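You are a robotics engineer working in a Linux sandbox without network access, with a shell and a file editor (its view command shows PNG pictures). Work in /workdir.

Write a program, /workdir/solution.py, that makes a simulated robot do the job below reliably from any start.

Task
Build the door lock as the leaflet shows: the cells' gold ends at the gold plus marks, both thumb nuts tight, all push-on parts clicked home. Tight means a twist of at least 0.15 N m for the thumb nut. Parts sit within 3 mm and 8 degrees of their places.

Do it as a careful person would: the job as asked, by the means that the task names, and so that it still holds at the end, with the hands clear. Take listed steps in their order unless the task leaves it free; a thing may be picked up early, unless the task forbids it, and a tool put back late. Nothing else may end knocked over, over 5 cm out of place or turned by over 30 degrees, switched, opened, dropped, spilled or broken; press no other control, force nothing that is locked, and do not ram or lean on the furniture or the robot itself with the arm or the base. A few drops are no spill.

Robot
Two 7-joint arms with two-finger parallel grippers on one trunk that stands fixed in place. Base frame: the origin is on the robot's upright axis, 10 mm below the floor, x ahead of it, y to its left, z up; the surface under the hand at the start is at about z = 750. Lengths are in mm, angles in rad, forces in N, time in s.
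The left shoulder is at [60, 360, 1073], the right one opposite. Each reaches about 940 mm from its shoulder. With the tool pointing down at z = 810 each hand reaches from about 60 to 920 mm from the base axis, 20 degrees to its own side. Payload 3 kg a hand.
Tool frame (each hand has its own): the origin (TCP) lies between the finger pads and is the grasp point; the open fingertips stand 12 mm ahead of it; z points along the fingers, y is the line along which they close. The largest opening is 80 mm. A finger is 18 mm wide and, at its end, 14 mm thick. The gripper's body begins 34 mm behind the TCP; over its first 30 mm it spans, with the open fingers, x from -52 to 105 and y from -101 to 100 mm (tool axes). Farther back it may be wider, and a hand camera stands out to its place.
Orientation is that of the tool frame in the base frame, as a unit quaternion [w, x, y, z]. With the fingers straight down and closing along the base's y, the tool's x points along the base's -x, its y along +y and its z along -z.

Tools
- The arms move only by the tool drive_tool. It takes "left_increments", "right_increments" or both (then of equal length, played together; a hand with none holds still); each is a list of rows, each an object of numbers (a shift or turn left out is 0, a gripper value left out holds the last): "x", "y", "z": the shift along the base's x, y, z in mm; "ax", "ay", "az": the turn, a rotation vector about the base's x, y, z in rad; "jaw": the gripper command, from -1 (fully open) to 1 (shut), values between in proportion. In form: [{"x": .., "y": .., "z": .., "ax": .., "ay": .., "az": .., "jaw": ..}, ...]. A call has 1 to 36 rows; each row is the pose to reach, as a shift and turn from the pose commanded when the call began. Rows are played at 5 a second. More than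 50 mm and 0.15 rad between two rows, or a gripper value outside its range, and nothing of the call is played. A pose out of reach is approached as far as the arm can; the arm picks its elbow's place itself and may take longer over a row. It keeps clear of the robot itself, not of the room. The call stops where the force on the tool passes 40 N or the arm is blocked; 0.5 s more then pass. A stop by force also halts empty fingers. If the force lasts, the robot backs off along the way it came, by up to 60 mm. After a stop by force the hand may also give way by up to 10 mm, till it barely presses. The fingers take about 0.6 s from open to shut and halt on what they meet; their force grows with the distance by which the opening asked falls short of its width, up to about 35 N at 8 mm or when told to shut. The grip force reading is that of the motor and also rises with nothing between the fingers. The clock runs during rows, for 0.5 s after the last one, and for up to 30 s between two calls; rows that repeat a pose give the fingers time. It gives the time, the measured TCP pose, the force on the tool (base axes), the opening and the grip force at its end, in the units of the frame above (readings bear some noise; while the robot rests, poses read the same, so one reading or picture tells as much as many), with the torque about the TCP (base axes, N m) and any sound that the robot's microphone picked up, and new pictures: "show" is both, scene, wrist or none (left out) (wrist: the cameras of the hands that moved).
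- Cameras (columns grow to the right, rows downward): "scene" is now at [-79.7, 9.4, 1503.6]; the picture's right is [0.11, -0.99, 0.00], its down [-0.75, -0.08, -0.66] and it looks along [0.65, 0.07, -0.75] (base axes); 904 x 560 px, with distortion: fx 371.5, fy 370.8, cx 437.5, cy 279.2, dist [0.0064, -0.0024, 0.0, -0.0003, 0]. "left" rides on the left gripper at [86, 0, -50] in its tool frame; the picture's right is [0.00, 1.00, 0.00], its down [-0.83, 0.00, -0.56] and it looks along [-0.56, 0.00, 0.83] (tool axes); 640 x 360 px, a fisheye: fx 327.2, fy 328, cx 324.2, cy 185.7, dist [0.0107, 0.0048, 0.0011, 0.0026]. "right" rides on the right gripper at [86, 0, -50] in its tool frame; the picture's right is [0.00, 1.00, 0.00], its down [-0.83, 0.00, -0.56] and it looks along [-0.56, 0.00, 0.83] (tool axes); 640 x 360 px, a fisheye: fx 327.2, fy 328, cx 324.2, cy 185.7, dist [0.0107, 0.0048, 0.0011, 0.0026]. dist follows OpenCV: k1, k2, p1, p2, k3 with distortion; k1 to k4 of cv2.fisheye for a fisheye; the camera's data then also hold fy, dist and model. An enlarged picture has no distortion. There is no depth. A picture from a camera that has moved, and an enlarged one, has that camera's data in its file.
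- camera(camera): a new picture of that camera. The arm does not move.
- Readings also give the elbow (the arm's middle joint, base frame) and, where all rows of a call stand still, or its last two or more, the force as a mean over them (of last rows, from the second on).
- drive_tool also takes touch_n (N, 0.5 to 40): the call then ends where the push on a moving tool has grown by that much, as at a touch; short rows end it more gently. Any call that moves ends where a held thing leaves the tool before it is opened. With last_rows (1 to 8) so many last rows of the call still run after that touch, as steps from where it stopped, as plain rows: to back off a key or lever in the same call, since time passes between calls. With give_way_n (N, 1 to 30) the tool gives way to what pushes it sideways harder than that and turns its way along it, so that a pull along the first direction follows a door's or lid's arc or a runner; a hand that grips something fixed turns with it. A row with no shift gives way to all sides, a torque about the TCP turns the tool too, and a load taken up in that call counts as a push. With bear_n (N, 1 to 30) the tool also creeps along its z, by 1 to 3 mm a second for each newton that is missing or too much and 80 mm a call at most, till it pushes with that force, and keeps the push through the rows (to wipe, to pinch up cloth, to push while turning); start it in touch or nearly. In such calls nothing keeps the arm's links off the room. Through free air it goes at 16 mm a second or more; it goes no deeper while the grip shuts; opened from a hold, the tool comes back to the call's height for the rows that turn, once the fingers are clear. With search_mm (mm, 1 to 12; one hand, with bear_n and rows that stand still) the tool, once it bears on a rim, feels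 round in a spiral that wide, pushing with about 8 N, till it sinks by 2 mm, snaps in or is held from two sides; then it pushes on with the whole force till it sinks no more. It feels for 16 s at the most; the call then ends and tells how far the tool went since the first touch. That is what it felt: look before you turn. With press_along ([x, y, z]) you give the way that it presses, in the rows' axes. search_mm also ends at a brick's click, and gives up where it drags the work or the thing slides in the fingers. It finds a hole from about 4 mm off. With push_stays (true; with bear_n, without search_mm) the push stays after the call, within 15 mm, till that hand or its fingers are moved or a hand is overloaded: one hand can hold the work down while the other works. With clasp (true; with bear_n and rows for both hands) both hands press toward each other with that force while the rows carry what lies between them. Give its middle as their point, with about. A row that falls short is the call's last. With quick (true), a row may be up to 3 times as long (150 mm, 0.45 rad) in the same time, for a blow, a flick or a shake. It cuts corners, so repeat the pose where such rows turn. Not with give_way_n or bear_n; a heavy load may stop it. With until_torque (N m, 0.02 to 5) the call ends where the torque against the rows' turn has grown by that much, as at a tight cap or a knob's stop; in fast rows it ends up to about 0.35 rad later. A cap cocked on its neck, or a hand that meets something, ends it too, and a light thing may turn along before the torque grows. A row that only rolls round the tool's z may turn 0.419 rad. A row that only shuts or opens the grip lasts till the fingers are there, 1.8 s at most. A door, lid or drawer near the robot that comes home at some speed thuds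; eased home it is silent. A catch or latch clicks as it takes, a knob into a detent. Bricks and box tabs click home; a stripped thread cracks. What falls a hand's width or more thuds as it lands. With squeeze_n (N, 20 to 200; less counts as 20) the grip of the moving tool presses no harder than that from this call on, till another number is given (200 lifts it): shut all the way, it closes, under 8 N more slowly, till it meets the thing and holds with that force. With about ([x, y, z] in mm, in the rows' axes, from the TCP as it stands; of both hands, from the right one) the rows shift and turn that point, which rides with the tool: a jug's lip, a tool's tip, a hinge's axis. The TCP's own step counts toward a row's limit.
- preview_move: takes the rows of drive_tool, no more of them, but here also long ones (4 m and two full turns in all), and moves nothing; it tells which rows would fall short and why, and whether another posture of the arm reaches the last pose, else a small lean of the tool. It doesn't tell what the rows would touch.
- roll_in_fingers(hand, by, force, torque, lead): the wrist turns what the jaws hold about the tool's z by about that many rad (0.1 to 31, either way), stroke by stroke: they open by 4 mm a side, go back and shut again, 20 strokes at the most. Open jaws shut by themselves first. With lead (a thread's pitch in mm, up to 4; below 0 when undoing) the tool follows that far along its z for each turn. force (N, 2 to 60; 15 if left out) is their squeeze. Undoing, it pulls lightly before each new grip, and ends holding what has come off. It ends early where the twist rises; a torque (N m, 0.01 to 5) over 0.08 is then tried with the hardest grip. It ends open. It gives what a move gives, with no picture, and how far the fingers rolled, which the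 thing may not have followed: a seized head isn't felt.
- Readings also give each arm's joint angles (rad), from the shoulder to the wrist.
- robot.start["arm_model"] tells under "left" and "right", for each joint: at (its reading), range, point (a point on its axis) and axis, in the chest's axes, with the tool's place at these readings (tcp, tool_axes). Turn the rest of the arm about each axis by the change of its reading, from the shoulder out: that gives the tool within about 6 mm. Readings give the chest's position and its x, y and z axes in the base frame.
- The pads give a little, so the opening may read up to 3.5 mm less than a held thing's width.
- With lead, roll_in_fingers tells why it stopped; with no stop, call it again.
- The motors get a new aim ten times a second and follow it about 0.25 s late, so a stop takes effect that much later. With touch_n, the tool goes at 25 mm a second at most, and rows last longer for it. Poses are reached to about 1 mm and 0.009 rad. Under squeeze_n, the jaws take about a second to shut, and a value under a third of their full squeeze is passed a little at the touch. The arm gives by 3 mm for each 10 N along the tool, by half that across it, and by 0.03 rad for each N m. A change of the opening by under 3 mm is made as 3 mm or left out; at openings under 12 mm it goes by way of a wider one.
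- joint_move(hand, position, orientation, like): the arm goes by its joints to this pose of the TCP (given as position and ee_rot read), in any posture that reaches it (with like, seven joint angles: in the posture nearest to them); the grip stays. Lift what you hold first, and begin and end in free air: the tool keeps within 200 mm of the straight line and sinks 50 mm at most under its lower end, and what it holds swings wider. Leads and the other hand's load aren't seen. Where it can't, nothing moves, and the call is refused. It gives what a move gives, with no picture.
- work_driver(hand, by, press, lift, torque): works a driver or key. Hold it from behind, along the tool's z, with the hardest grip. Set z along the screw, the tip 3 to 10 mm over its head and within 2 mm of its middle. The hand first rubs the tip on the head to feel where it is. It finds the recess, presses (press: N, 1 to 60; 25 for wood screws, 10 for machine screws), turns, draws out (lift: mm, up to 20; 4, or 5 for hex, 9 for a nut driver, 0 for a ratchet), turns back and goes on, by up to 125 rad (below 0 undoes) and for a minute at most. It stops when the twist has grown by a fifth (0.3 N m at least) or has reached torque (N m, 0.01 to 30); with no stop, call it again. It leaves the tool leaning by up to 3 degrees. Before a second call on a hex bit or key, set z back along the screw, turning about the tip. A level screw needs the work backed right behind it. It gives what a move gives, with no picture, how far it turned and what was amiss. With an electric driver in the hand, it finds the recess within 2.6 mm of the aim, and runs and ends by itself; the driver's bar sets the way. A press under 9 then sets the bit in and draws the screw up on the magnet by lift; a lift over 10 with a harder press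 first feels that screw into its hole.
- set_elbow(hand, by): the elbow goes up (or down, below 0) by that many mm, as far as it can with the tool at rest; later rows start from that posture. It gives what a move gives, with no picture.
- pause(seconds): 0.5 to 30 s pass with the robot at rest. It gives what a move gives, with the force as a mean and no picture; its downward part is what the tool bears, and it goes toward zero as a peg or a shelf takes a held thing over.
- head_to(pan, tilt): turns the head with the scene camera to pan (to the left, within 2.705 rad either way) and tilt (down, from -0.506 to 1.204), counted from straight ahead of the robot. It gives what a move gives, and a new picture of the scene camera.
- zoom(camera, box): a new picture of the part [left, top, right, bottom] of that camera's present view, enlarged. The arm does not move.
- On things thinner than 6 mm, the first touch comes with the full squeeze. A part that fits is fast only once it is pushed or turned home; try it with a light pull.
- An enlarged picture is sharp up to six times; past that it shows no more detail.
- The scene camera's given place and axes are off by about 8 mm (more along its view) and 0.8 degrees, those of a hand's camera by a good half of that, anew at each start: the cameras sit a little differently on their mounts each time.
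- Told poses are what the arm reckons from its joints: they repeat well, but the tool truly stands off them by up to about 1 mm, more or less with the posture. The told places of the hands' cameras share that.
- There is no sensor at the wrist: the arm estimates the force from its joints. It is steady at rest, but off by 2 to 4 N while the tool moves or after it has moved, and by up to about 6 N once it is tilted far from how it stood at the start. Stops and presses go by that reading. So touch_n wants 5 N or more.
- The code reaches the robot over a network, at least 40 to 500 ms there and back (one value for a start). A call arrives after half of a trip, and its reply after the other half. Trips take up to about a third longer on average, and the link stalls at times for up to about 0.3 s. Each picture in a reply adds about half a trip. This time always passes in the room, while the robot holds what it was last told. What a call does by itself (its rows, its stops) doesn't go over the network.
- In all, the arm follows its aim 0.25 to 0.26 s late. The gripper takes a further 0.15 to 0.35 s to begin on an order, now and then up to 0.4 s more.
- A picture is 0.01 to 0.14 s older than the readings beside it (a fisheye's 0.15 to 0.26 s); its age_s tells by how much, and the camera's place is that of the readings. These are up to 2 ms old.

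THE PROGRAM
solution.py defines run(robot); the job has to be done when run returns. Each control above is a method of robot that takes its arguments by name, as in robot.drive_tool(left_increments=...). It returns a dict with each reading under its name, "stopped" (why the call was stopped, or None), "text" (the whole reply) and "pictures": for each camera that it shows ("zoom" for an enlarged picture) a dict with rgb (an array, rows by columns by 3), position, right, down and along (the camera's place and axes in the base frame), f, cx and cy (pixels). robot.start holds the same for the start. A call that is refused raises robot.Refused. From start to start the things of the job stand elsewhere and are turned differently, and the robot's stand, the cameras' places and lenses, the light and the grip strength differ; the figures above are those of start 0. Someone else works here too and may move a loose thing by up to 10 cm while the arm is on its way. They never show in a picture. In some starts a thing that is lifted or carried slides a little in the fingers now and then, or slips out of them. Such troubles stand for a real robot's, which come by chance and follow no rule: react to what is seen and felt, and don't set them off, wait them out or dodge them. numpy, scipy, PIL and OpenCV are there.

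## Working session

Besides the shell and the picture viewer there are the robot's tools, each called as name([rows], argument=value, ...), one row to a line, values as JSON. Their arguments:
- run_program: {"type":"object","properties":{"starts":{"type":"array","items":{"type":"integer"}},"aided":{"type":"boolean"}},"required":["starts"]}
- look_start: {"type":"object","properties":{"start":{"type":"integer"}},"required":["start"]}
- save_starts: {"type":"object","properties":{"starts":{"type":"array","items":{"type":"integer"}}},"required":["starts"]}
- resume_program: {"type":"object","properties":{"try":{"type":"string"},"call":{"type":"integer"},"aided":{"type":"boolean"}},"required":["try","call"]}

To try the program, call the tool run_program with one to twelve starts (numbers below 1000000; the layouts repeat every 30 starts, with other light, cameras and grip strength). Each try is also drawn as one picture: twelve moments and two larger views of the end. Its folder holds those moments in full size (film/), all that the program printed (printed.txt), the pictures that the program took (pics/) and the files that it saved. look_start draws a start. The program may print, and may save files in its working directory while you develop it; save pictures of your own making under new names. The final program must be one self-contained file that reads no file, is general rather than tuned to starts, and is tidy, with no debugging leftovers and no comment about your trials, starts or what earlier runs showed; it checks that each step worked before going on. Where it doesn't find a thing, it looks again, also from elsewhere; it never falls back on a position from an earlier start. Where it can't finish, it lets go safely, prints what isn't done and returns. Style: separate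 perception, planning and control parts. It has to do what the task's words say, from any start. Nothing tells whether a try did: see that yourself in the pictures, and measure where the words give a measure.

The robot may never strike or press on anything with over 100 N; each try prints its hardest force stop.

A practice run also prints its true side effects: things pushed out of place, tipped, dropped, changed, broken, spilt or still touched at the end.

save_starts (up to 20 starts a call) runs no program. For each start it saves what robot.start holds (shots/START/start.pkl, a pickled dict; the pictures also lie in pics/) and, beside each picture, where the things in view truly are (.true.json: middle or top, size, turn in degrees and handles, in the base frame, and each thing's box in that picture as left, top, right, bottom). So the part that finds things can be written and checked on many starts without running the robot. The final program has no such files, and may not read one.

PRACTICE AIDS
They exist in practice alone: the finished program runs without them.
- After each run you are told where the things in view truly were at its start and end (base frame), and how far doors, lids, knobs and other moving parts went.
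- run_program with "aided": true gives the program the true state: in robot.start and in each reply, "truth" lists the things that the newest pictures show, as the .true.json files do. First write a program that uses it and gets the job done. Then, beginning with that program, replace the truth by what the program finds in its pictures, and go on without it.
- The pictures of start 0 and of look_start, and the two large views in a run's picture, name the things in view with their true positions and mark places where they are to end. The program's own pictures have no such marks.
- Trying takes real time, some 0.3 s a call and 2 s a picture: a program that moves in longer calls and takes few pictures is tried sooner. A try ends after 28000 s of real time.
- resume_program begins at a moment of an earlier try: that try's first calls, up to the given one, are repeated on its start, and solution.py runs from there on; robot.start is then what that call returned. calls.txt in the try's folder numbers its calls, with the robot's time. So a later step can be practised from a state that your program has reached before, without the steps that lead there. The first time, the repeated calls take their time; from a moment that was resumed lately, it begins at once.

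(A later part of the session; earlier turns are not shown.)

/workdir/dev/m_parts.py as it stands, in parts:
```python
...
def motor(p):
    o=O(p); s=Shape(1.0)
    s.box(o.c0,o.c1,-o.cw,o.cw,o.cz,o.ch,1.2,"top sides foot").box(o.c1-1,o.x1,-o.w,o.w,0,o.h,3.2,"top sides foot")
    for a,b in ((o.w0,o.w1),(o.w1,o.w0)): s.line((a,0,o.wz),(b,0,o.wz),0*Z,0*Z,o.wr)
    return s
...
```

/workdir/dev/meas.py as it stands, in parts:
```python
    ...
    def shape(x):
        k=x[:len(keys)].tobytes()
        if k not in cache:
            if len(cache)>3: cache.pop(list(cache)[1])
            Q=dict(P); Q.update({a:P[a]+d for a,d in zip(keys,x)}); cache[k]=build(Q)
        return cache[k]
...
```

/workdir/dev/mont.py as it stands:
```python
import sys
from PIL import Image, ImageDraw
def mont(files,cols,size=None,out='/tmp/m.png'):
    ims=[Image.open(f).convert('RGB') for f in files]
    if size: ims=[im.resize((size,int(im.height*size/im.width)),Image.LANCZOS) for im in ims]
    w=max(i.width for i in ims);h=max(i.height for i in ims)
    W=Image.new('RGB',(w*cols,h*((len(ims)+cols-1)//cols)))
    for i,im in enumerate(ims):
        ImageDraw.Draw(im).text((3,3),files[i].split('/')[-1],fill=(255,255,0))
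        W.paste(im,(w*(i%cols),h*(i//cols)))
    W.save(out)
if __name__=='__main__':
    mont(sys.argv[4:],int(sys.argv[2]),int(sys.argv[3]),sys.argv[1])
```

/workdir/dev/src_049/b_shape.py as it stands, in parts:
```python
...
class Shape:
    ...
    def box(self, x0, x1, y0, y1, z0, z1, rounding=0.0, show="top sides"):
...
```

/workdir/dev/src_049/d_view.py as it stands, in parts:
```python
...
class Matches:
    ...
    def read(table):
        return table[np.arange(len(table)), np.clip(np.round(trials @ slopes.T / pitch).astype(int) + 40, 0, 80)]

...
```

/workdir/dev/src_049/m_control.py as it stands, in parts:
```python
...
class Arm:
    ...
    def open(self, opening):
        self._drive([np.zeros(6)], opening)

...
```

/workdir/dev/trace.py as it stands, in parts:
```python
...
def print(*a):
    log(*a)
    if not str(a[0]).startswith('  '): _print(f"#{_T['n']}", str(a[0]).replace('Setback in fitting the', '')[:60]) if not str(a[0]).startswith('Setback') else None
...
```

```bash
cd /workdir && ls runs/049_start219/pics | grep png | awk -F_ '$1>=180 && $1<=440' | tr '\n' ' ' | cut -c1-2500; echo; sed -n 190,260p runs/049_start219/calls.txt | tr '\n' ';'
```

```text
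183_zoom.png 188_zoom.png 191_zoom.png 193_zoom.png 198_zoom.png 202_zoom.png 205_zoom.png 207_zoom.png 212_zoom.png 213_zoom.png 218_zoom.png 229_zoom.png 230_zoom.png 232_zoom.png 236_zoom.png 239_zoom.png 242_zoom.png 243_zoom.png 252_zoom.png 269_scene.png 270_zoom.png 271_zoom.png 272_zoom.png 273_zoom.png 274_zoom.png 275_zoom.png 276_zoom.png 277_zoom.png 280_zoom.png 296_scene.png 297_zoom.png 298_zoom.png 299_zoom.png 300_zoom.png 301_zoom.png 302_zoom.png 303_zoom.png 304_zoom.png 307_zoom.png 309_zoom.png 312_zoom.png 315_zoom.png 318_zoom.png 320_zoom.png 326_zoom.png 331_zoom.png 333_zoom.png 335_zoom.png 339_zoom.png 342_zoom.png 344_zoom.png 349_zoom.png 354_zoom.png 358_zoom.png 361_zoom.png 363_zoom.png 364_zoom.png 369_zoom.png 385_scene.png 386_zoom.png 387_zoom.png 388_zoom.png 389_zoom.png 390_zoom.png 391_zoom.png 392_zoom.png 393_zoom.png 396_zoom.png 413_scene.png 414_zoom.png 415_zoom.png 416_zoom.png 417_zoom.png 418_zoom.png 419_zoom.png 420_zoom.png 421_zoom.png 424_zoom.png 426_zoom.png 428_zoom.png 432_zoom.png 435_zoom.png 437_zoom.png 

190 393.7 s drive_tool;191 394.6 s drive_tool;192 395.9 s drive_tool;193 397.2 s drive_tool;194 397.5 s zoom;195 398.7 s zoom;196 401.4 s drive_tool;197 401.7 s zoom;198 403.6 s drive_tool;199 404.7 s drive_tool;200 407.0 s drive_tool;201 407.2 s zoom;202 408.5 s drive_tool;203 409.9 s drive_tool;204 410.1 s zoom;205 414.1 s drive_tool;206 414.3 s zoom;207 414.7 s zoom;208 418.2 s drive_tool;209 420.5 s drive_tool;210 437.9 s drive_tool;211 439.4 s drive_tool;212 440.7 s drive_tool;213 442.2 s drive_tool;214 443.3 s drive_tool;215 443.5 s zoom;216 446.1 s drive_tool;217 447.9 s drive_tool;218 451.2 s drive_tool;219 452.1 s drive_tool;220 453.1 s drive_tool;221 454.0 s drive_tool;222 455.0 s drive_tool;223 455.9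 s drive_tool;224 456.8 s drive_tool;225 457.7 s drive_tool;226 458.7 s drive_tool;227 460.0 s drive_tool;228 461.4 s drive_tool;229 466.3 s drive_tool;230 467.6 s drive_tool;231 469.0 s head_to;232 469.3 s zoom;233 469.7 s zoom;234 470.0 s zoom;235 470.4 s zoom;236 470.7 s zoom;237 471.1 s zoom;238 471.4 s zoom;239 471.7 s zoom;240 488.6 s drive_tool;241 490.1 s drive_tool;242 490.3 s zoom;243 492.9 s drive_tool;244 494.6 s drive_tool;245 497.9 s drive_tool;246 498.8 s drive_tool;247 499.7 s drive_tool;248 500.6 s drive_tool;249 501.5 s drive_tool;250 502.4 s drive_tool;251 503.4 s drive_tool;252 504.3 s drive_tool;253 505.6 s drive_tool;254 507.1 s drive_tool;255 512.1 s drive_tool;256 513.6 s drive_tool;257 515.0 s head_to;258 515.4 s zoom;259 515.7 s zoom;260 516.1 s zoom;
```

```bash
cd /workdir && sed -n 85,244p src/c_parts.py
```

```text
def knurled_shape(radius, bottom, shoulder, top_radius, top):
    shape = Shape(0.8).rod(0, 0, radius, bottom, shoulder, 0, "sides foot").circle(0, 0, top, top_radius)
    return shape.rod(0, 0, top_radius - 1, bottom, top, show="")


def nut_shape():
    shape = knurled_shape(10.9, 3.4, 10.8, 10.32, 11.6).circle(0, 0, 11.6, 2.95)
    return shape.rod(0, 0, 7.2, 0, 3.4, 0, "sides foot").circle(0, 0, 0, 3.7, -Z)


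def button_shape():
    return Shape(0.8).rod(0, 0, 10.47, 3.3, 12.55, 1.2, WHOLE).rod(0, 0, 4, 0, 3.3, 0.3, "sides foot")


def knob_shape():
    return knurled_shape(16.9, 1, 15, 15.7, 16.05).circle(0, 0, 0, 15.7, -Z).circle(0, 0, 0, 5.5, -Z)


def cell_shape():
    shape = Shape(1.0).rod(0, 0, 7.08, -24.45, 24.45, 0.8, WHOLE).circle(0, 0, -24.45, 4.8, -Z).band(9.6, 7.08)
    return shape.placed(lying(7.08, middle=0.6))


SENSOR_RADIUS, SENSOR_LENGTH, SENSOR_CHAMFER = 6.0, 17.7, 1.15
ROUND = 0.0


@dataclass(frozen=True, eq=False)
class Kind:
    name: str
    shape: Shape
    symmetry: float             # the turn after which it fits its seat again
    patches: dict               # places on its upper side, by their colour
    width: float                # between the fingers when they close along its y; 0 where they may not
    length: float               # the same along its x
    tips: float                 # height of the fingertips in the deepest of those grips
    rises: tuple = (0, 1.8, 3.6)    # by how much they may be higher
    holds: tuple = ((0, 0),)    # where those grips may be
    teeth: int = 0
    hollow: float = 0           # how far up it is open from below
    postures: tuple = (0,)      # the tilts at which it usually rests on the table
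    two_faced: bool = False     # whether it looks much the same upside down
    shiny: bool = False         # whether it mirrors what is round it, so that its colour tells little

    @property
    def repeat(self):
        """The turn after which it looks the same again."""
        return FULL_TURN / self.teeth if self.teeth else self.symmetry

    def alike(self, body, wanted):
        """Of the bodies that look like this one, that turned most nearly as wanted; of a cell's, the most upright."""
        def spun(body):
            axis, repeat = self.shape.frame[:3, 2], 0 if self is CELL else self.repeat
            step = body.pose[:3, :3].T @ wanted[:3, :3]
            spin = yaw_of(self.shape.frame[:3, :3].T @ step @ self.shape.frame[:3, :3])
            return body.turned(turn(body.pose[:3, :3] @ axis * (spin - wrap(spin, repeat) if repeat else spin)))

        if self is CELL:
            wanted = flat_pose(0, 0, 0, np.arctan2(body.pose[1, 0], body.pose[0, 0]))
        bodies = map(spun, [body, body.flipped()] if self.two_faced else [body])
        return min(bodies, key=lambda body: norm(offset(body.pose, wanted)[3:]))


CASE = Kind("case", case_shape(), FULL_TURN,
            {"grey": grid((-80, -45, -10), (-15, 20), FLOOR), "black": grid(CELL_ROWS, (-28, -16), FLOOR)},
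            width=9.8, length=9.8, tips=7, rises=(0, 3, 7, 10), holds=STUDS[1:])
BOARD = Kind("circuit board", board_shape(), FULL_TURN,
             {"green": grid((-22, -13, 13, 22), (6,), 2) + grid((13, 22), (-6,), 2),
              "black": ring(4, 12.5), "white": grid((-18, -13), (-10.8,), 6.15)},
             width=14, length=15, tips=3.8, holds=((0, 0), (0, 2.5)))
BOLT = Kind("deadbolt", bolt_shape(), FULL_TURN,
            {"grey": grid((-26, 25), (-7, 0, 7), 10.4), "gold": grid((-36,), (-7, 0, 7), 10.4)},
            width=10.6, length=15, tips=12)
YELLOW_GEAR = Kind("yellow gear", gear_shape(16, 8.7, 2.9, 6.2).circle(0, 0, 19, 2.92, Z, -1), ROUND,
                   {"gold": ring(4.6, 19) + ring(7.5, 5.9)}, width=12.4, length=12.4, tips=8, teeth=16)
WHITE_GEAR = Kind("white gear", gear_shape(22, 12.9, 3.15, 6.7).circle(0, 0, 19, 2.92, Z, -1), ROUND,
                  {"white": ring(5, 19) + ring(10.5, 5.9)}, width=13.4, length=13.4, tips=8, teeth=22)
BLACK_GEAR = Kind("black gear",
                  gear_shape(32, 19.4, 3.45, 6.7).rod(0, 0, 5.5, 19, 26, 0.3).rod(0, 0, 3.9, 26, 36.65, 1.2),
                  ROUND, {"black": ring(10, 5.9) + ring(17, 5.9)}, width=13.4, length=13.4, tips=8, teeth=32)
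SENSOR = Kind("sensor", Shape(0.8).rod(0, 0, SENSOR_RADIUS, 0, SENSOR_LENGTH, 2.0, WHOLE), ROUND,
              {"red": ring(3, SENSOR_LENGTH) + ring(5.4, 5) + ring(5.4, 12)},
              width=12, length=12, tips=8.3, postures=(0, np.pi / 2), two_faced=True)
MOTOR = Kind("motor", motor_shape(), FULL_TURN,
             {"grey": grid((-5, 3), (-4, 4), 16), "red": grid((-11,), (-5, 0, 5), 15.3),
              "white": grid((19, 24), (0,), 11)},
             width=20, length=0, tips=7.2, two_faced=True)
GEAR_COVER = Kind("gear cover", gear_cover_shape(), FULL_TURN,
                  {"black": grid((0, 25, 50), (-10, 20, 48), 14.65), "blue": grid((-3, 6, 15), (-31.2,), 25)},
                  width=13, length=36, tips=16.3, holds=((5.85, -31.2),), hollow=13)
NUT = Kind("thumb nut", nut_shape(), ROUND, {"grey": ring(7, 11.6)}, width=21.8, length=21.8, tips=3, shiny=True)
BUTTON = Kind("button", button_shape(), ROUND, {"green": ring(7, 12.55)}, width=21, length=21, tips=5)
KNOB = Kind("knob", knob_shape(), ROUND, {"gold": ring(12, 16.05) + ring(4, 16.05)}, width=33.8, length=33.8, tips=5)
RELAY = Kind("relay", Shape(0.8).box(-12.35, 12.35, -9.35, 9.35, 0, 16.9, 0.9, WHOLE), HALF_TURN,
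             {"blue": grid((-9, 0, 9), (-6, 6), 16.9)}, width=18.7, length=24.7, tips=9.4, two_faced=True)
BUZZER = Kind("buzzer", Shape(0.8).rod(0, 0, 10, 0, 15.85, 1.35, WHOLE).circle(0, 0, 15.85, 6.5), ROUND,
              {"black": ring(8.2, 15.9), "gold": ring(3.5, 15.9)}, width=19.8, length=19.8, tips=8.4)
CELL = Kind("cell", cell_shape(), FULL_TURN,
            {"green": grid((-19, -8, 3), (-1, 1), 14.2), "gold": grid((14, 20), (-1, 1), 14.2)},
            width=0, length=50, tips=8, rises=(0, 1.8), holds=((0, 0), (0, -3.5), (0, 3.5)))
CELL_COVER = Kind("battery cover", cover_shape(41.85, 0, 0, 24), HALF_TURN,
                  {"black": grid((-30, 0, 30), (-45, -25, 25, 45), 14.65) + grid((-10, 0, 10), (0,), 24)},
                  width=13, length=36, tips=16.3, hollow=13)

COVERS = GEAR_COVER, CELL_COVER
LOOSE, TIGHT, SNAP, THREAD = "loose", "tight", "snap", "thread"


@dataclass(frozen=True, eq=False)
class Seat:
    kind: Kind
    place: tuple        # x, y, z and yaw in the case
    entry: float        # how far above its place the part first meets the lock
    inside: float       # how near to its place it comes without force once it has found the way in
    fit: str = LOOSE
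    short: float = 0    # by how much the fingers that hold it have to stay short of its place
    swerve: float = 0   # by how much, along the case's x, it has to keep off a higher neighbour on its way down

    def pose_in(self, lock):
        return lock.pose @ flat_pose(*np.multiply(self.place[:3], lock.scale), *self.place[3:])


def leaflet_seats(plus_ends):
    """The seats in the leaflet's order. plus_ends tells for each cell's row whether its plus mark is at +y or -y."""
    return [Seat(BOARD, (-12, 36, 7.8), 7, 2.5, short=2),
            Seat(BOLT, (-75, 36, FLOOR), 12.5, 2.5),
            Seat(YELLOW_GEAR, (-3.55, -20.5, FLOOR), 12.5, 2.5, short=2),
            Seat(WHITE_GEAR, (-21.5, -2, FLOOR), 12.5, 2.5, short=2),
            Seat(BLACK_GEAR, (-58, -2, FLOOR), 12.5, 2.5, short=2),
            Seat(SENSOR, (-64.1, -42.2, FLOOR), 5, 3.2, SNAP, short=1),
            Seat(MOTOR, (-28, -40.75, FLOOR), 6.5, 5.2, SNAP, short=3.5),
            Seat(GEAR_COVER, (-42.5, 0, 14.2), 16, 2.5),
            *(Seat(NUT, (*stud, 29.9), 9, 7, THREAD) for stud in STUDS),
            Seat(BUTTON, (-12, 36, 25.3), 4, 3, SNAP),
            Seat(KNOB, (-58, -2, 30.3), 11, 5, SNAP),
            Seat(RELAY, (80.1, 33, FLOOR), 5.5, 4.2, SNAP, short=2.5),
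            Seat(BUZZER, (41.9, 32.6, FLOOR), 4.5, 3.2, SNAP, short=2.5),
            *(Seat(CELL, (x, CELL_MIDDLE, FLOOR, end * np.pi / 2), 11, 8.3, TIGHT, short=4)
              for x, end in zip(CELL_ROWS, plus_ends)),
            Seat(CELL_COVER, (63, 0, 14), 7, 4, SNAP, swerve=2.5)]


FINGERTIP = 12.0        # how far the fingertips stand ahead of the TCP
PAD_HALF_WIDTH = 8.8


def fingers_shape(opening):
    """The fingers in the tool's frame, with those of their edges that the hand's camera sees well."""
    shape = Shape(0.7)
    for side in (-1, 1):
        def at(x, out, z):
            return x, side * (opening / 2 + out), z
        shape.box(-8.5, 8.5, *sorted(side * (opening / 2 + np.array([0, 13.9]))), -5, 9.5, show="")
        shape.box(-10, 10, *sorted(side * (opening / 2 + np.array([8, 27]))), -40, -8, show="")
        for out in (9.3, 14.2):
            shape.line(at(8.8, out, -4), at(8.8, out, 8), X, X)
        shape.line(at(8.8, 2, 9.85), at(8.8, 11, 9.85), X, X).line(at(-8.8, 1.5, -5.3), at(-8.8, 6, -5.3), X, X)
    return shape
```

```bash
cd /workdir && P=runs/049_start219/pics; python dev/mont.py /tmp/m.png 4 400 $P/230_zoom.png $P/236_zoom.png $P/242_zoom.png $P/243_zoom.png $P/252_zoom.png $P/280_zoom.png $P/320_zoom.png $P/349_zoom.png $P/363_zoom.png $P/364_zoom.png $P/369_zoom.png $P/396_zoom.png; sed -n 300,440p runs/049_start219/calls.txt | grep -v zoom | awk '{printf "%s:%s;", $1,$2}'; ls $P | grep png | awk -F_ '$1>=437 && $1<=520' | tr '\n' ' '
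```

```text
300:662.1;302:667.0;303:671.9;304:676.9;305:678.3;307:680.0;308:681.5;309:686.5;310:687.7;312:689.8;313:692.1;315:693.6;316:694.9;318:698.6;321:702.8;322:705.2;323:706.8;324:708.3;326:711.0;327:712.7;328:716.1;329:717.0;330:718.0;331:718.9;332:719.8;333:720.7;334:721.6;335:723.0;336:724.5;337:729.4;338:732.5;339:734.7;340:736.0;349:755.1;350:756.7;352:759.4;353:761.1;354:764.4;355:765.3;356:766.2;357:767.1;358:768.1;359:769.0;360:769.9;361:770.8;362:771.8;363:773.1;364:774.6;365:779.7;366:781.2;367:782.6;376:801.2;377:802.5;379:807.4;381:810.9;383:846.6;384:848.1;386:850.1;387:852.6;389:854.3;391:859.0;392:864.0;393:869.4;395:871.0;396:872.5;397:875.9;399:880.8;400:881.9;402:885.4;404:921.0;405:923.0;407:924.9;408:927.2;410:928.8;411:930.1;413:935.5;414:940.5;415:941.6;417:944.4;418:946.0;419:949.1;421:951.0;422:953.4;424:954.9;425:956.2;427:961.5;430:965.6;431:967.9;432:969.2;433:970.7;435:973.3;436:975.0;437:978.4;438:979.3;439:980.2;440:981.1;437_zoom.png 441_zoom.png 445_zoom.png 448_zoom.png 450_zoom.png 454_zoom.png 457_zoom.png 460_zoom.png 464_zoom.png 468_zoom.png 471_zoom.png 474_zoom.png 476_zoom.png 477_zoom.png 483_zoom.png 493_zoom.png 494_zoom.png 500_zoom.png 501_zoom.png 506_zoom.png 507_zoom.png 513_zoom.png 514_zoom.png 516_zoom.png 517_zoom.png 
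```

View /tmp/m.png

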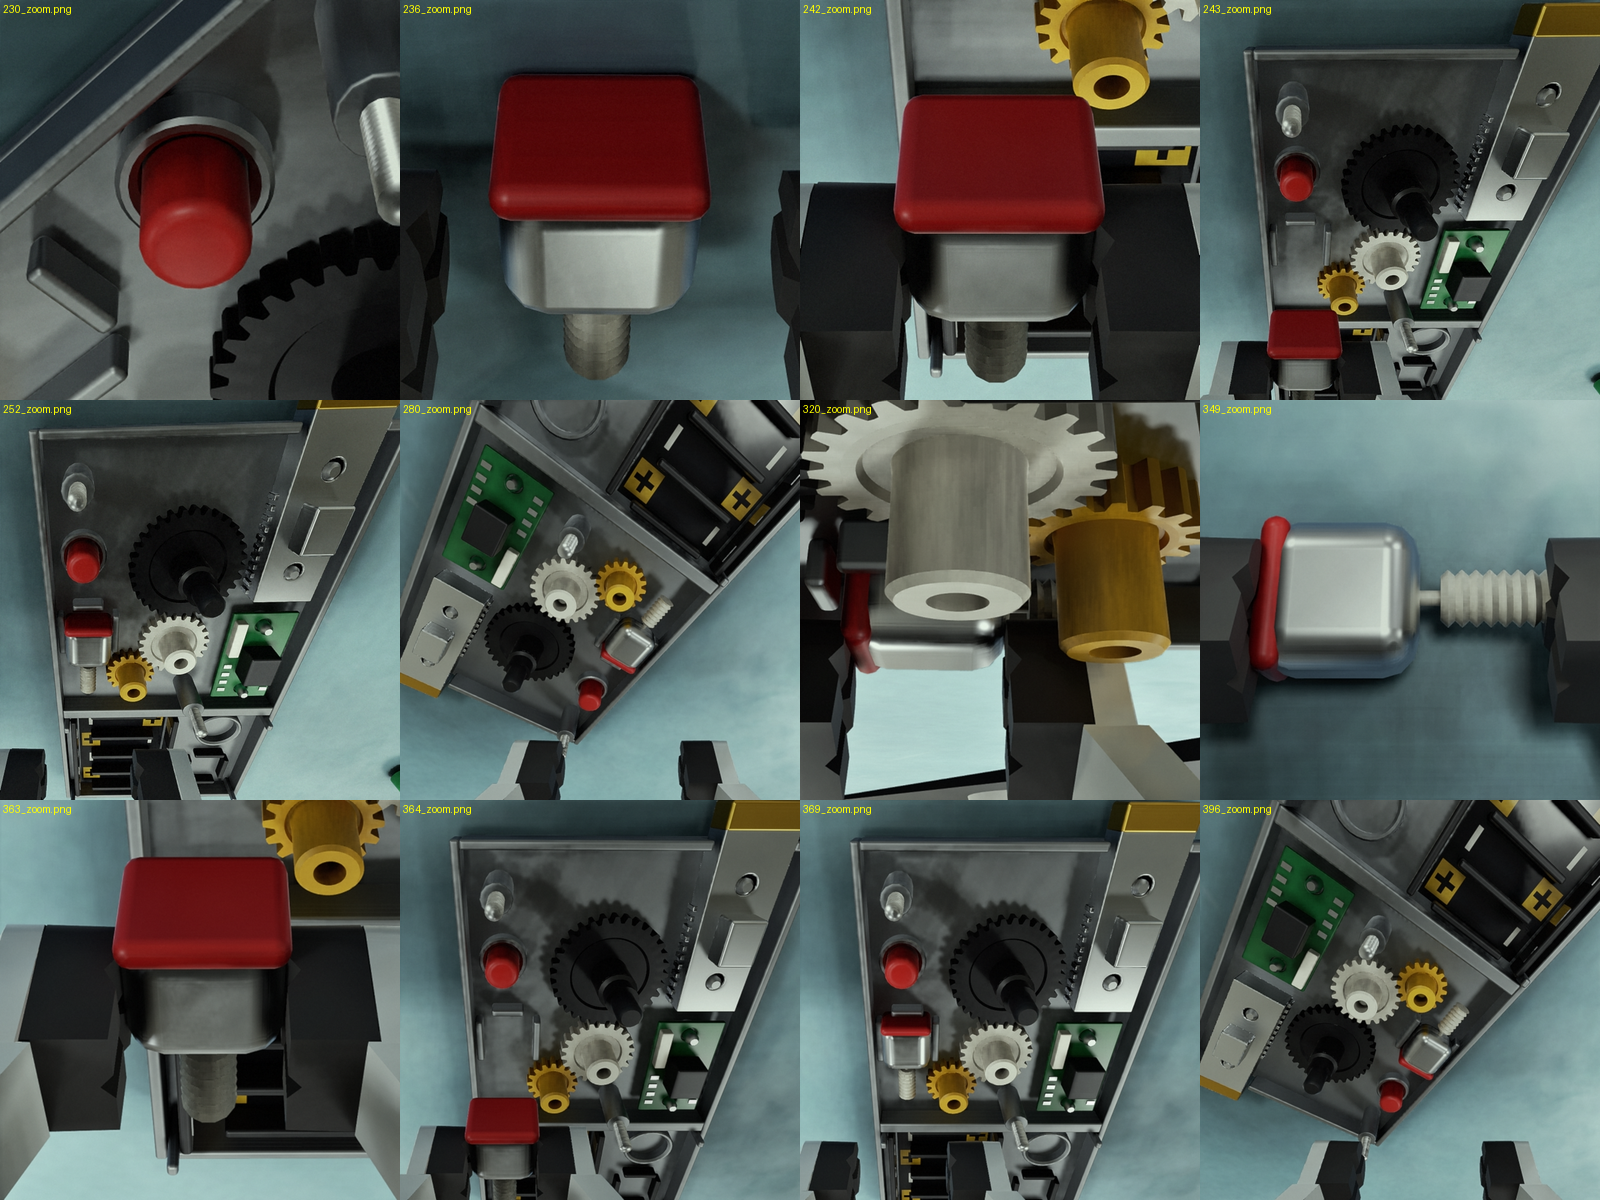

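```bash
cd /workdir && P=runs/049_start217/pics; sed -n 235,277p runs/049_start217/calls.txt | awk '{printf "%s:%s:%s;", $1,$2,substr($4,1,1)}'; echo; ls $P | grep png | awk -F_ '$1>=270 && $1<=350' | tr '\n' ' '
python - <<'E'
import glob,re
# how often does the motor's insertion use the long feel-round, over the traced runs
import collections
for run in ('036','039','041','042'):
    for f in sorted(glob.glob(f'/workdir/runs/{run}_start*/trace.txt')):
        t=open(f).read()
        m=re.search(r'== 6 motor.*?== 7',t,re.S)
        if not m: continue
        b=m.group(0)
        print(f.split('/')[-2], 'feel',b.count('feel 0'), [x for x in re.findall(r'sunk motor \w+ (\[.*?\])',b)], 'nohome',b.count('did not go home'))
E
```

```text
235:491.3:z;236:492.4:z;237:497.8:d;238:501.4:d;239:501.5:z;240:503.3:d;241:505.6:d;242:505.7:z;243:507.0:d;244:507.2:z;245:512.2:d;246:517.0:d;247:521.9:d;248:524.7:d;249:524.9:z;250:525.1:z;251:528.5:d;252:531.1:d;253:548.5:d;254:550.2:d;255:551.9:d;256:553.3:d;257:554.3:d;258:554.5:z;259:556.9:d;260:558.7:d;261:562.0:d;262:562.8:d;263:563.7:d;264:564.5:d;265:565.4:d;266:566.2:d;267:567.0:d;268:567.8:d;269:568.7:d;270:569.5:d;271:570.3:d;272:571.6:d;273:573.0:d;274:577.9:d;275:581.7:d;276:583.1:h;277:583.3:z;
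271_zoom.png 272_zoom.png 276_zoom.png 279_zoom.png 281_zoom.png 286_zoom.png 287_zoom.png 296_zoom.png 315_scene.png 316_zoom.png 317_zoom.png 318_zoom.png 319_zoom.png 320_zoom.png 321_zoom.png 322_zoom.png 323_zoom.png 325_zoom.png 339_scene.png 340_zoom.png 341_zoom.png 342_zoom.png 343_zoom.png 344_zoom.png 345_zoom.png 346_zoom.png 347_zoom.png 349_zoom.png 036_start134 feel 0 ['[-0.2  0.1  3.7]'] nohome 0
036_start135 feel 0 ['[ 0.6 -0.8  2. ]'] nohome 0
036_start136 feel 0 ['[0.5 0.1 3. ]'] nohome 0
036_start137 feel 0 ['[-0.1 -0.   3.9]'] nohome 0
036_start138 feel 0 ['[-0.2  0.3  1.8]'] nohome 0
036_start151 feel 0 ['[ 1.  -0.1  3.2]'] nohome 0
036_start152 feel 0 ['[ 0.  -0.7  1.9]'] nohome 0
036_start156 feel 0 ['[-0.3 -0.3  2.1]'] nohome 0
036_start157 feel 0 ['[0.4 0.2 3.6]'] nohome 0
036_start158 feel 0 ['[ 0.9 -0.2  2. ]'] nohome 0
036_start160 feel 0 ['[0.1 0.2 3.4]'] nohome 0
036_start161 feel 0 ['[0.2 0.4 1.4]'] nohome 0
039_start150 feel 0 ['[-0.  -0.4  3.2]'] nohome 0
039_start153 feel 0 ['[-0.1 -0.1  2.7]'] nohome 0
039_start154 feel 0 ['[-0.5 -0.3  3.8]'] nohome 0
039_start155 feel 0 ['[-0.  -0.2  3.6]'] nohome 0
039_start156 feel 0 ['[-0.4  0.3  3.4]'] nohome 0
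039_start159 feel 0 ['[-0.6  0.   3.3]'] nohome 0
039_start169 feel 0 ['[0.7 0.3 3.8]'] nohome 0
039_start170 feel 0 ['[ 0.  -0.   3.4]'] nohome 0
039_start171 feel 0 ['[0.2 0.2 2.8]'] nohome 0
039_start172 feel 0 ['[0.7 0.1 1.3]'] nohome 0
039_start173 feel 0 ['[0.5 0.1 3.2]'] nohome 0
039_start174 feel 0 ['[ 0.5 -0.2  2.2]'] nohome 0
041_start181 feel 0 ['[-0.3  0.3  4.6]'] nohome 0
041_start182 feel 0 ['[ 0.4 -0.3  2.6]'] nohome 0
041_start183 feel 0 ['[-0.  -0.4  3.7]'] nohome 0
041_start184 feel 1 ['[0.7 0.4 1.8]'] nohome 0
041_start185 feel 0 ['[-0.5 -0.4  3.2]'] nohome 0
041_start186 feel 0 ['[-0.6  0.6  2.7]'] nohome 0
041_start187 feel 0 ['[0.2 0.4 3. ]'] nohome 0
041_start188 feel 0 ['[-0.1  0.3  3.8]'] nohome 0
041_start189 feel 0 ['[-1.  -0.7  3.4]'] nohome 0
041_start190 feel 0 ['[-0.5  0.3  1.9]'] nohome 0
041_start191 feel 0 ['[0.5 0.2 5.3]'] nohome 0
042_start192 feel 0 ['[ 0.1 -0.4  3.3]'] nohome 0
042_start193 feel 0 ['[0.1 1.  2.4]'] nohome 0
042_start194 feel 0 ['[-0.3 -0.3  3.1]'] nohome 0
042_start195 feel 0 ['[0.1 0.4 3.5]'] nohome 0
042_start196 feel 0 ['[-0.1 -0.3  2.7]'] nohome 0
042_start197 feel 0 ['[-0.9 -0.1  2.9]'] nohome 0
042_start198 feel 0 ['[-0.5 -0.3  3.2]'] nohome 0
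042_start199 feel 0 ['[ 0.1 -0.2  3.8]'] nohome 0
042_start200 feel 0 ['[-0.3 -0.4  3.4]'] nohome 0
042_start201 feel 0 ['[ 1.  -0.1  2.7]'] nohome 0
042_start202 feel 0 ['[-0.4  0.1  2.3]'] nohome 0
042_start203 feel 0 ['[0.4 0.2 2.7]'] nohome 0
```

```bash
cd /workdir && python - <<'E'
import cv2,numpy as np
def L(f,box=None):
    im=cv2.imread(f)
    if box: im=im[box[1]:box[3],box[0]:box[2]]
    im=cv2.resize(im,(500,500),interpolation=cv2.INTER_CUBIC); im=np.uint8(255*(im/255)**.65); cv2.putText(im,f[14:17]+' '+f.split('/')[-1],(5,22),0,.7,(0,255,255),2); return im
P='runs/049_start217/pics/';Q='runs/049_start219/pics/'
A=[L(P+'287_zoom.png'),L(P+'296_zoom.png'),L(P+'325_zoom.png')]
B=[L(Q+'243_zoom.png',(40,280,260,500)),L(Q+'252_zoom.png',(40,280,260,500)),L(Q+'369_zoom.png',(70,290,290,510))]
cv2.imwrite('/tmp/m.png',np.vstack([np.hstack(A),np.hstack(B)]))
E
```

```text
(no output)
```

View /tmp/m.png

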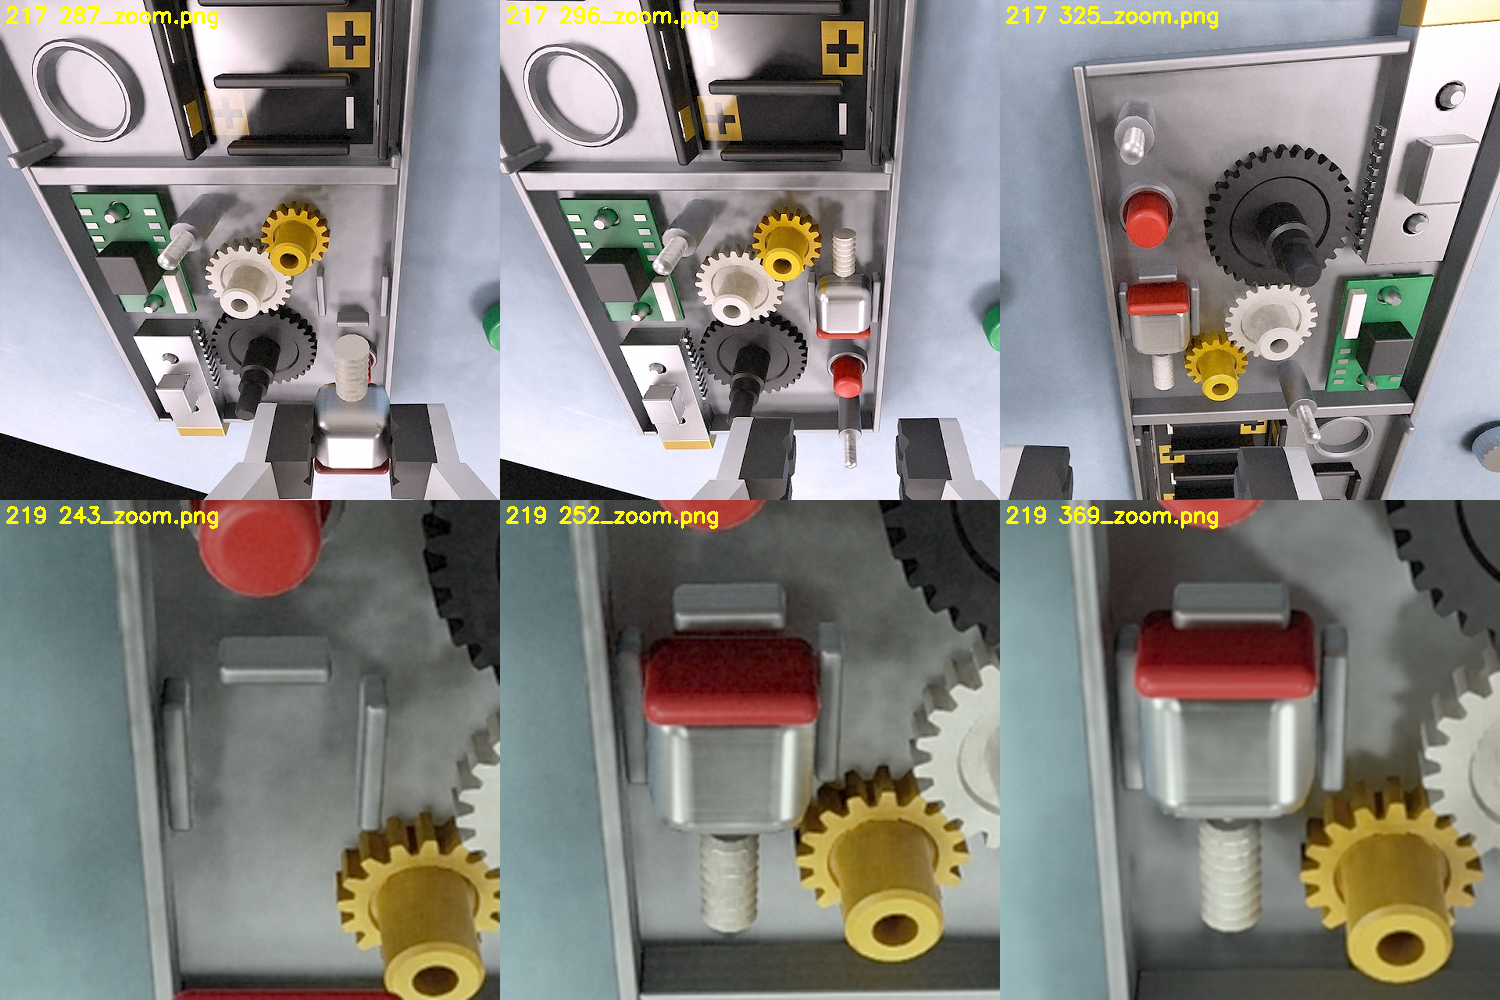

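```bash
cd /workdir; ls runs/049_start217/film; python - <<'E'
import glob,numpy as np,cv2
T=[]
for s in (217,218,221,222,224,226):
    fs=sorted(glob.glob(f'runs/049_start{s}/pics/*_zoom.png'),key=lambda f:int(f.split('/')[-1].split('_')[0]))
    def n(f):
        h=cv2.cvtColor(cv2.GaussianBlur(cv2.imread(f),(0,0),2),cv2.COLOR_BGR2HSV)
        g=((h[...,0]>60)&(h[...,0]<95)&(h[...,1]>110)&(h[...,2]>25)).mean()
        return g
    c=[f for f in fs[-13:-5] if 0.025<n(f)<0.13]
    for f in (c[-1],):
        im=cv2.resize(cv2.imread(f),(500,500),interpolation=cv2.INTER_AREA); im=np.uint8(255*(im/255)**.7); cv2.putText(im,f'{s} '+f.split('/')[-1],(5,22),0,.7,(0,255,255),2); T.append(im)
cv2.imwrite('/tmp/m.png',np.vstack([np.hstack(T[:3]),np.hstack(T[3:])]))
E
```

```text
00_0s.png
01_74s.png
02_131s.png
03_222s.png
04_352s.png
05_528s.png
06_870s.png
07_1062s.png
08_1246s.png
09_1541s.png
10_1896s.png
11_2223s.png
```

View /tmp/m.png

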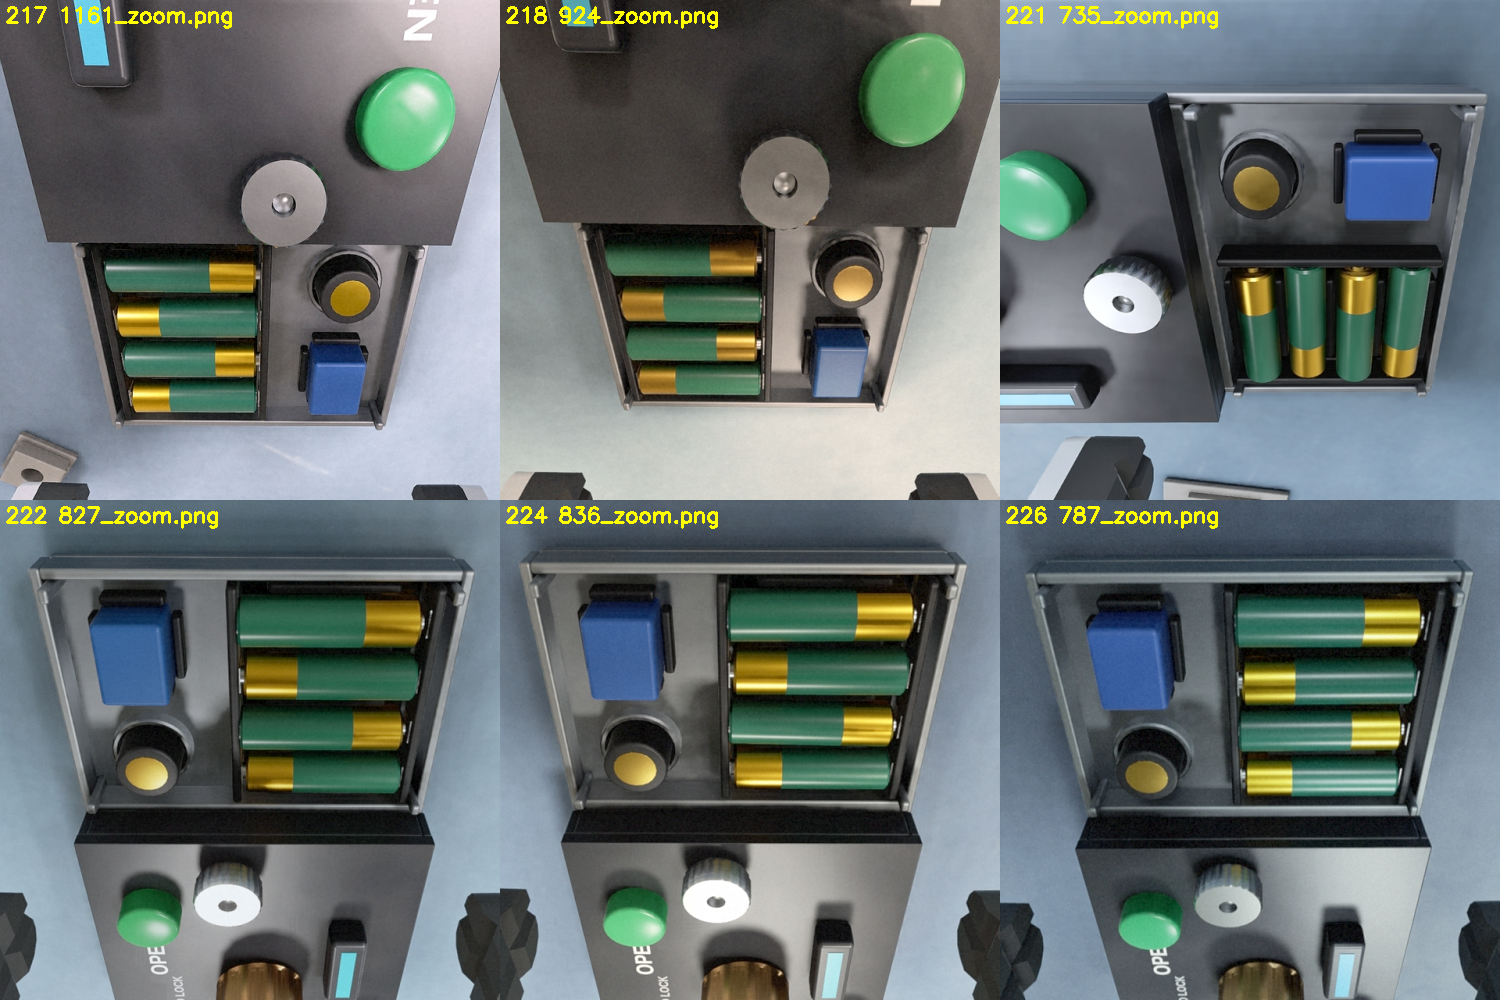

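```bash
cd /workdir && python dev/lint.py; cmp solution.py runs/049_start227/solution.py && echo identical-to-run; grep -n -E "open\(['\"]|pickle|truth|runs/|start [0-9]" solution.py | head; ls runs/049_start217/pics | grep png | awk -F_ '$1>=530 && $1<=590' | tr '\n' ' '; python - <<'E'
import cv2,glob,numpy as np
print(cv2.imread('runs/049_start217/film.png').shape)
T=[]
for d in sorted(glob.glob('runs/049_start*')):
    im=cv2.imread(d+'/film.png'); h,w=im.shape[:2]
    im=im[int(h*0.6):, w//2:]
    im=cv2.resize(im,(480,360),interpolation=cv2.INTER_AREA); cv2.putText(im,d[-3:],(5,350),0,.7,(0,255,255),2); T.append(im)
cv2.imwrite('/tmp/e.png',np.vstack([np.hstack(T[k:k+4]) for k in (0,4,8)]))
def L(f):
    im=cv2.resize(cv2.imread(f),(300,300),interpolation=cv2.INTER_AREA); im=np.uint8(255*(im/255)**.7); cv2.putText(im,f[14:17]+' '+f.split('/')[-1][:3],(5,22),0,.7,(0,255,255),2); return im
def R(s,a,b): return [L(f) for f in sorted(glob.glob(f'runs/049_start{s}/pics/*_zoom.png')) if a<=int(f.split('/')[-1].split('_')[0])<=b]
A=R(217,540,580)[:10]+R(219,483,506)[:5]; A+=[0*A[0]]*(-len(A)%5)
cv2.imwrite('/tmp/m.png',np.vstack([np.hstack(A[k:k+5]) for k in range(0,len(A),5)]))
E
```

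```text
2621 lines; >120: 0 max 120
identical-to-run
533_zoom.png 543_zoom.png 544_zoom.png 548_zoom.png 549_zoom.png 551_zoom.png 552_zoom.png 556_zoom.png 557_zoom.png 559_zoom.png 560_zoom.png 564_zoom.png 565_zoom.png 567_zoom.png 571_zoom.png 574_zoom.png 576_zoom.png 580_zoom.png 581_zoom.png 587_zoom.png 588_zoom.png (1000, 1280, 3)
```

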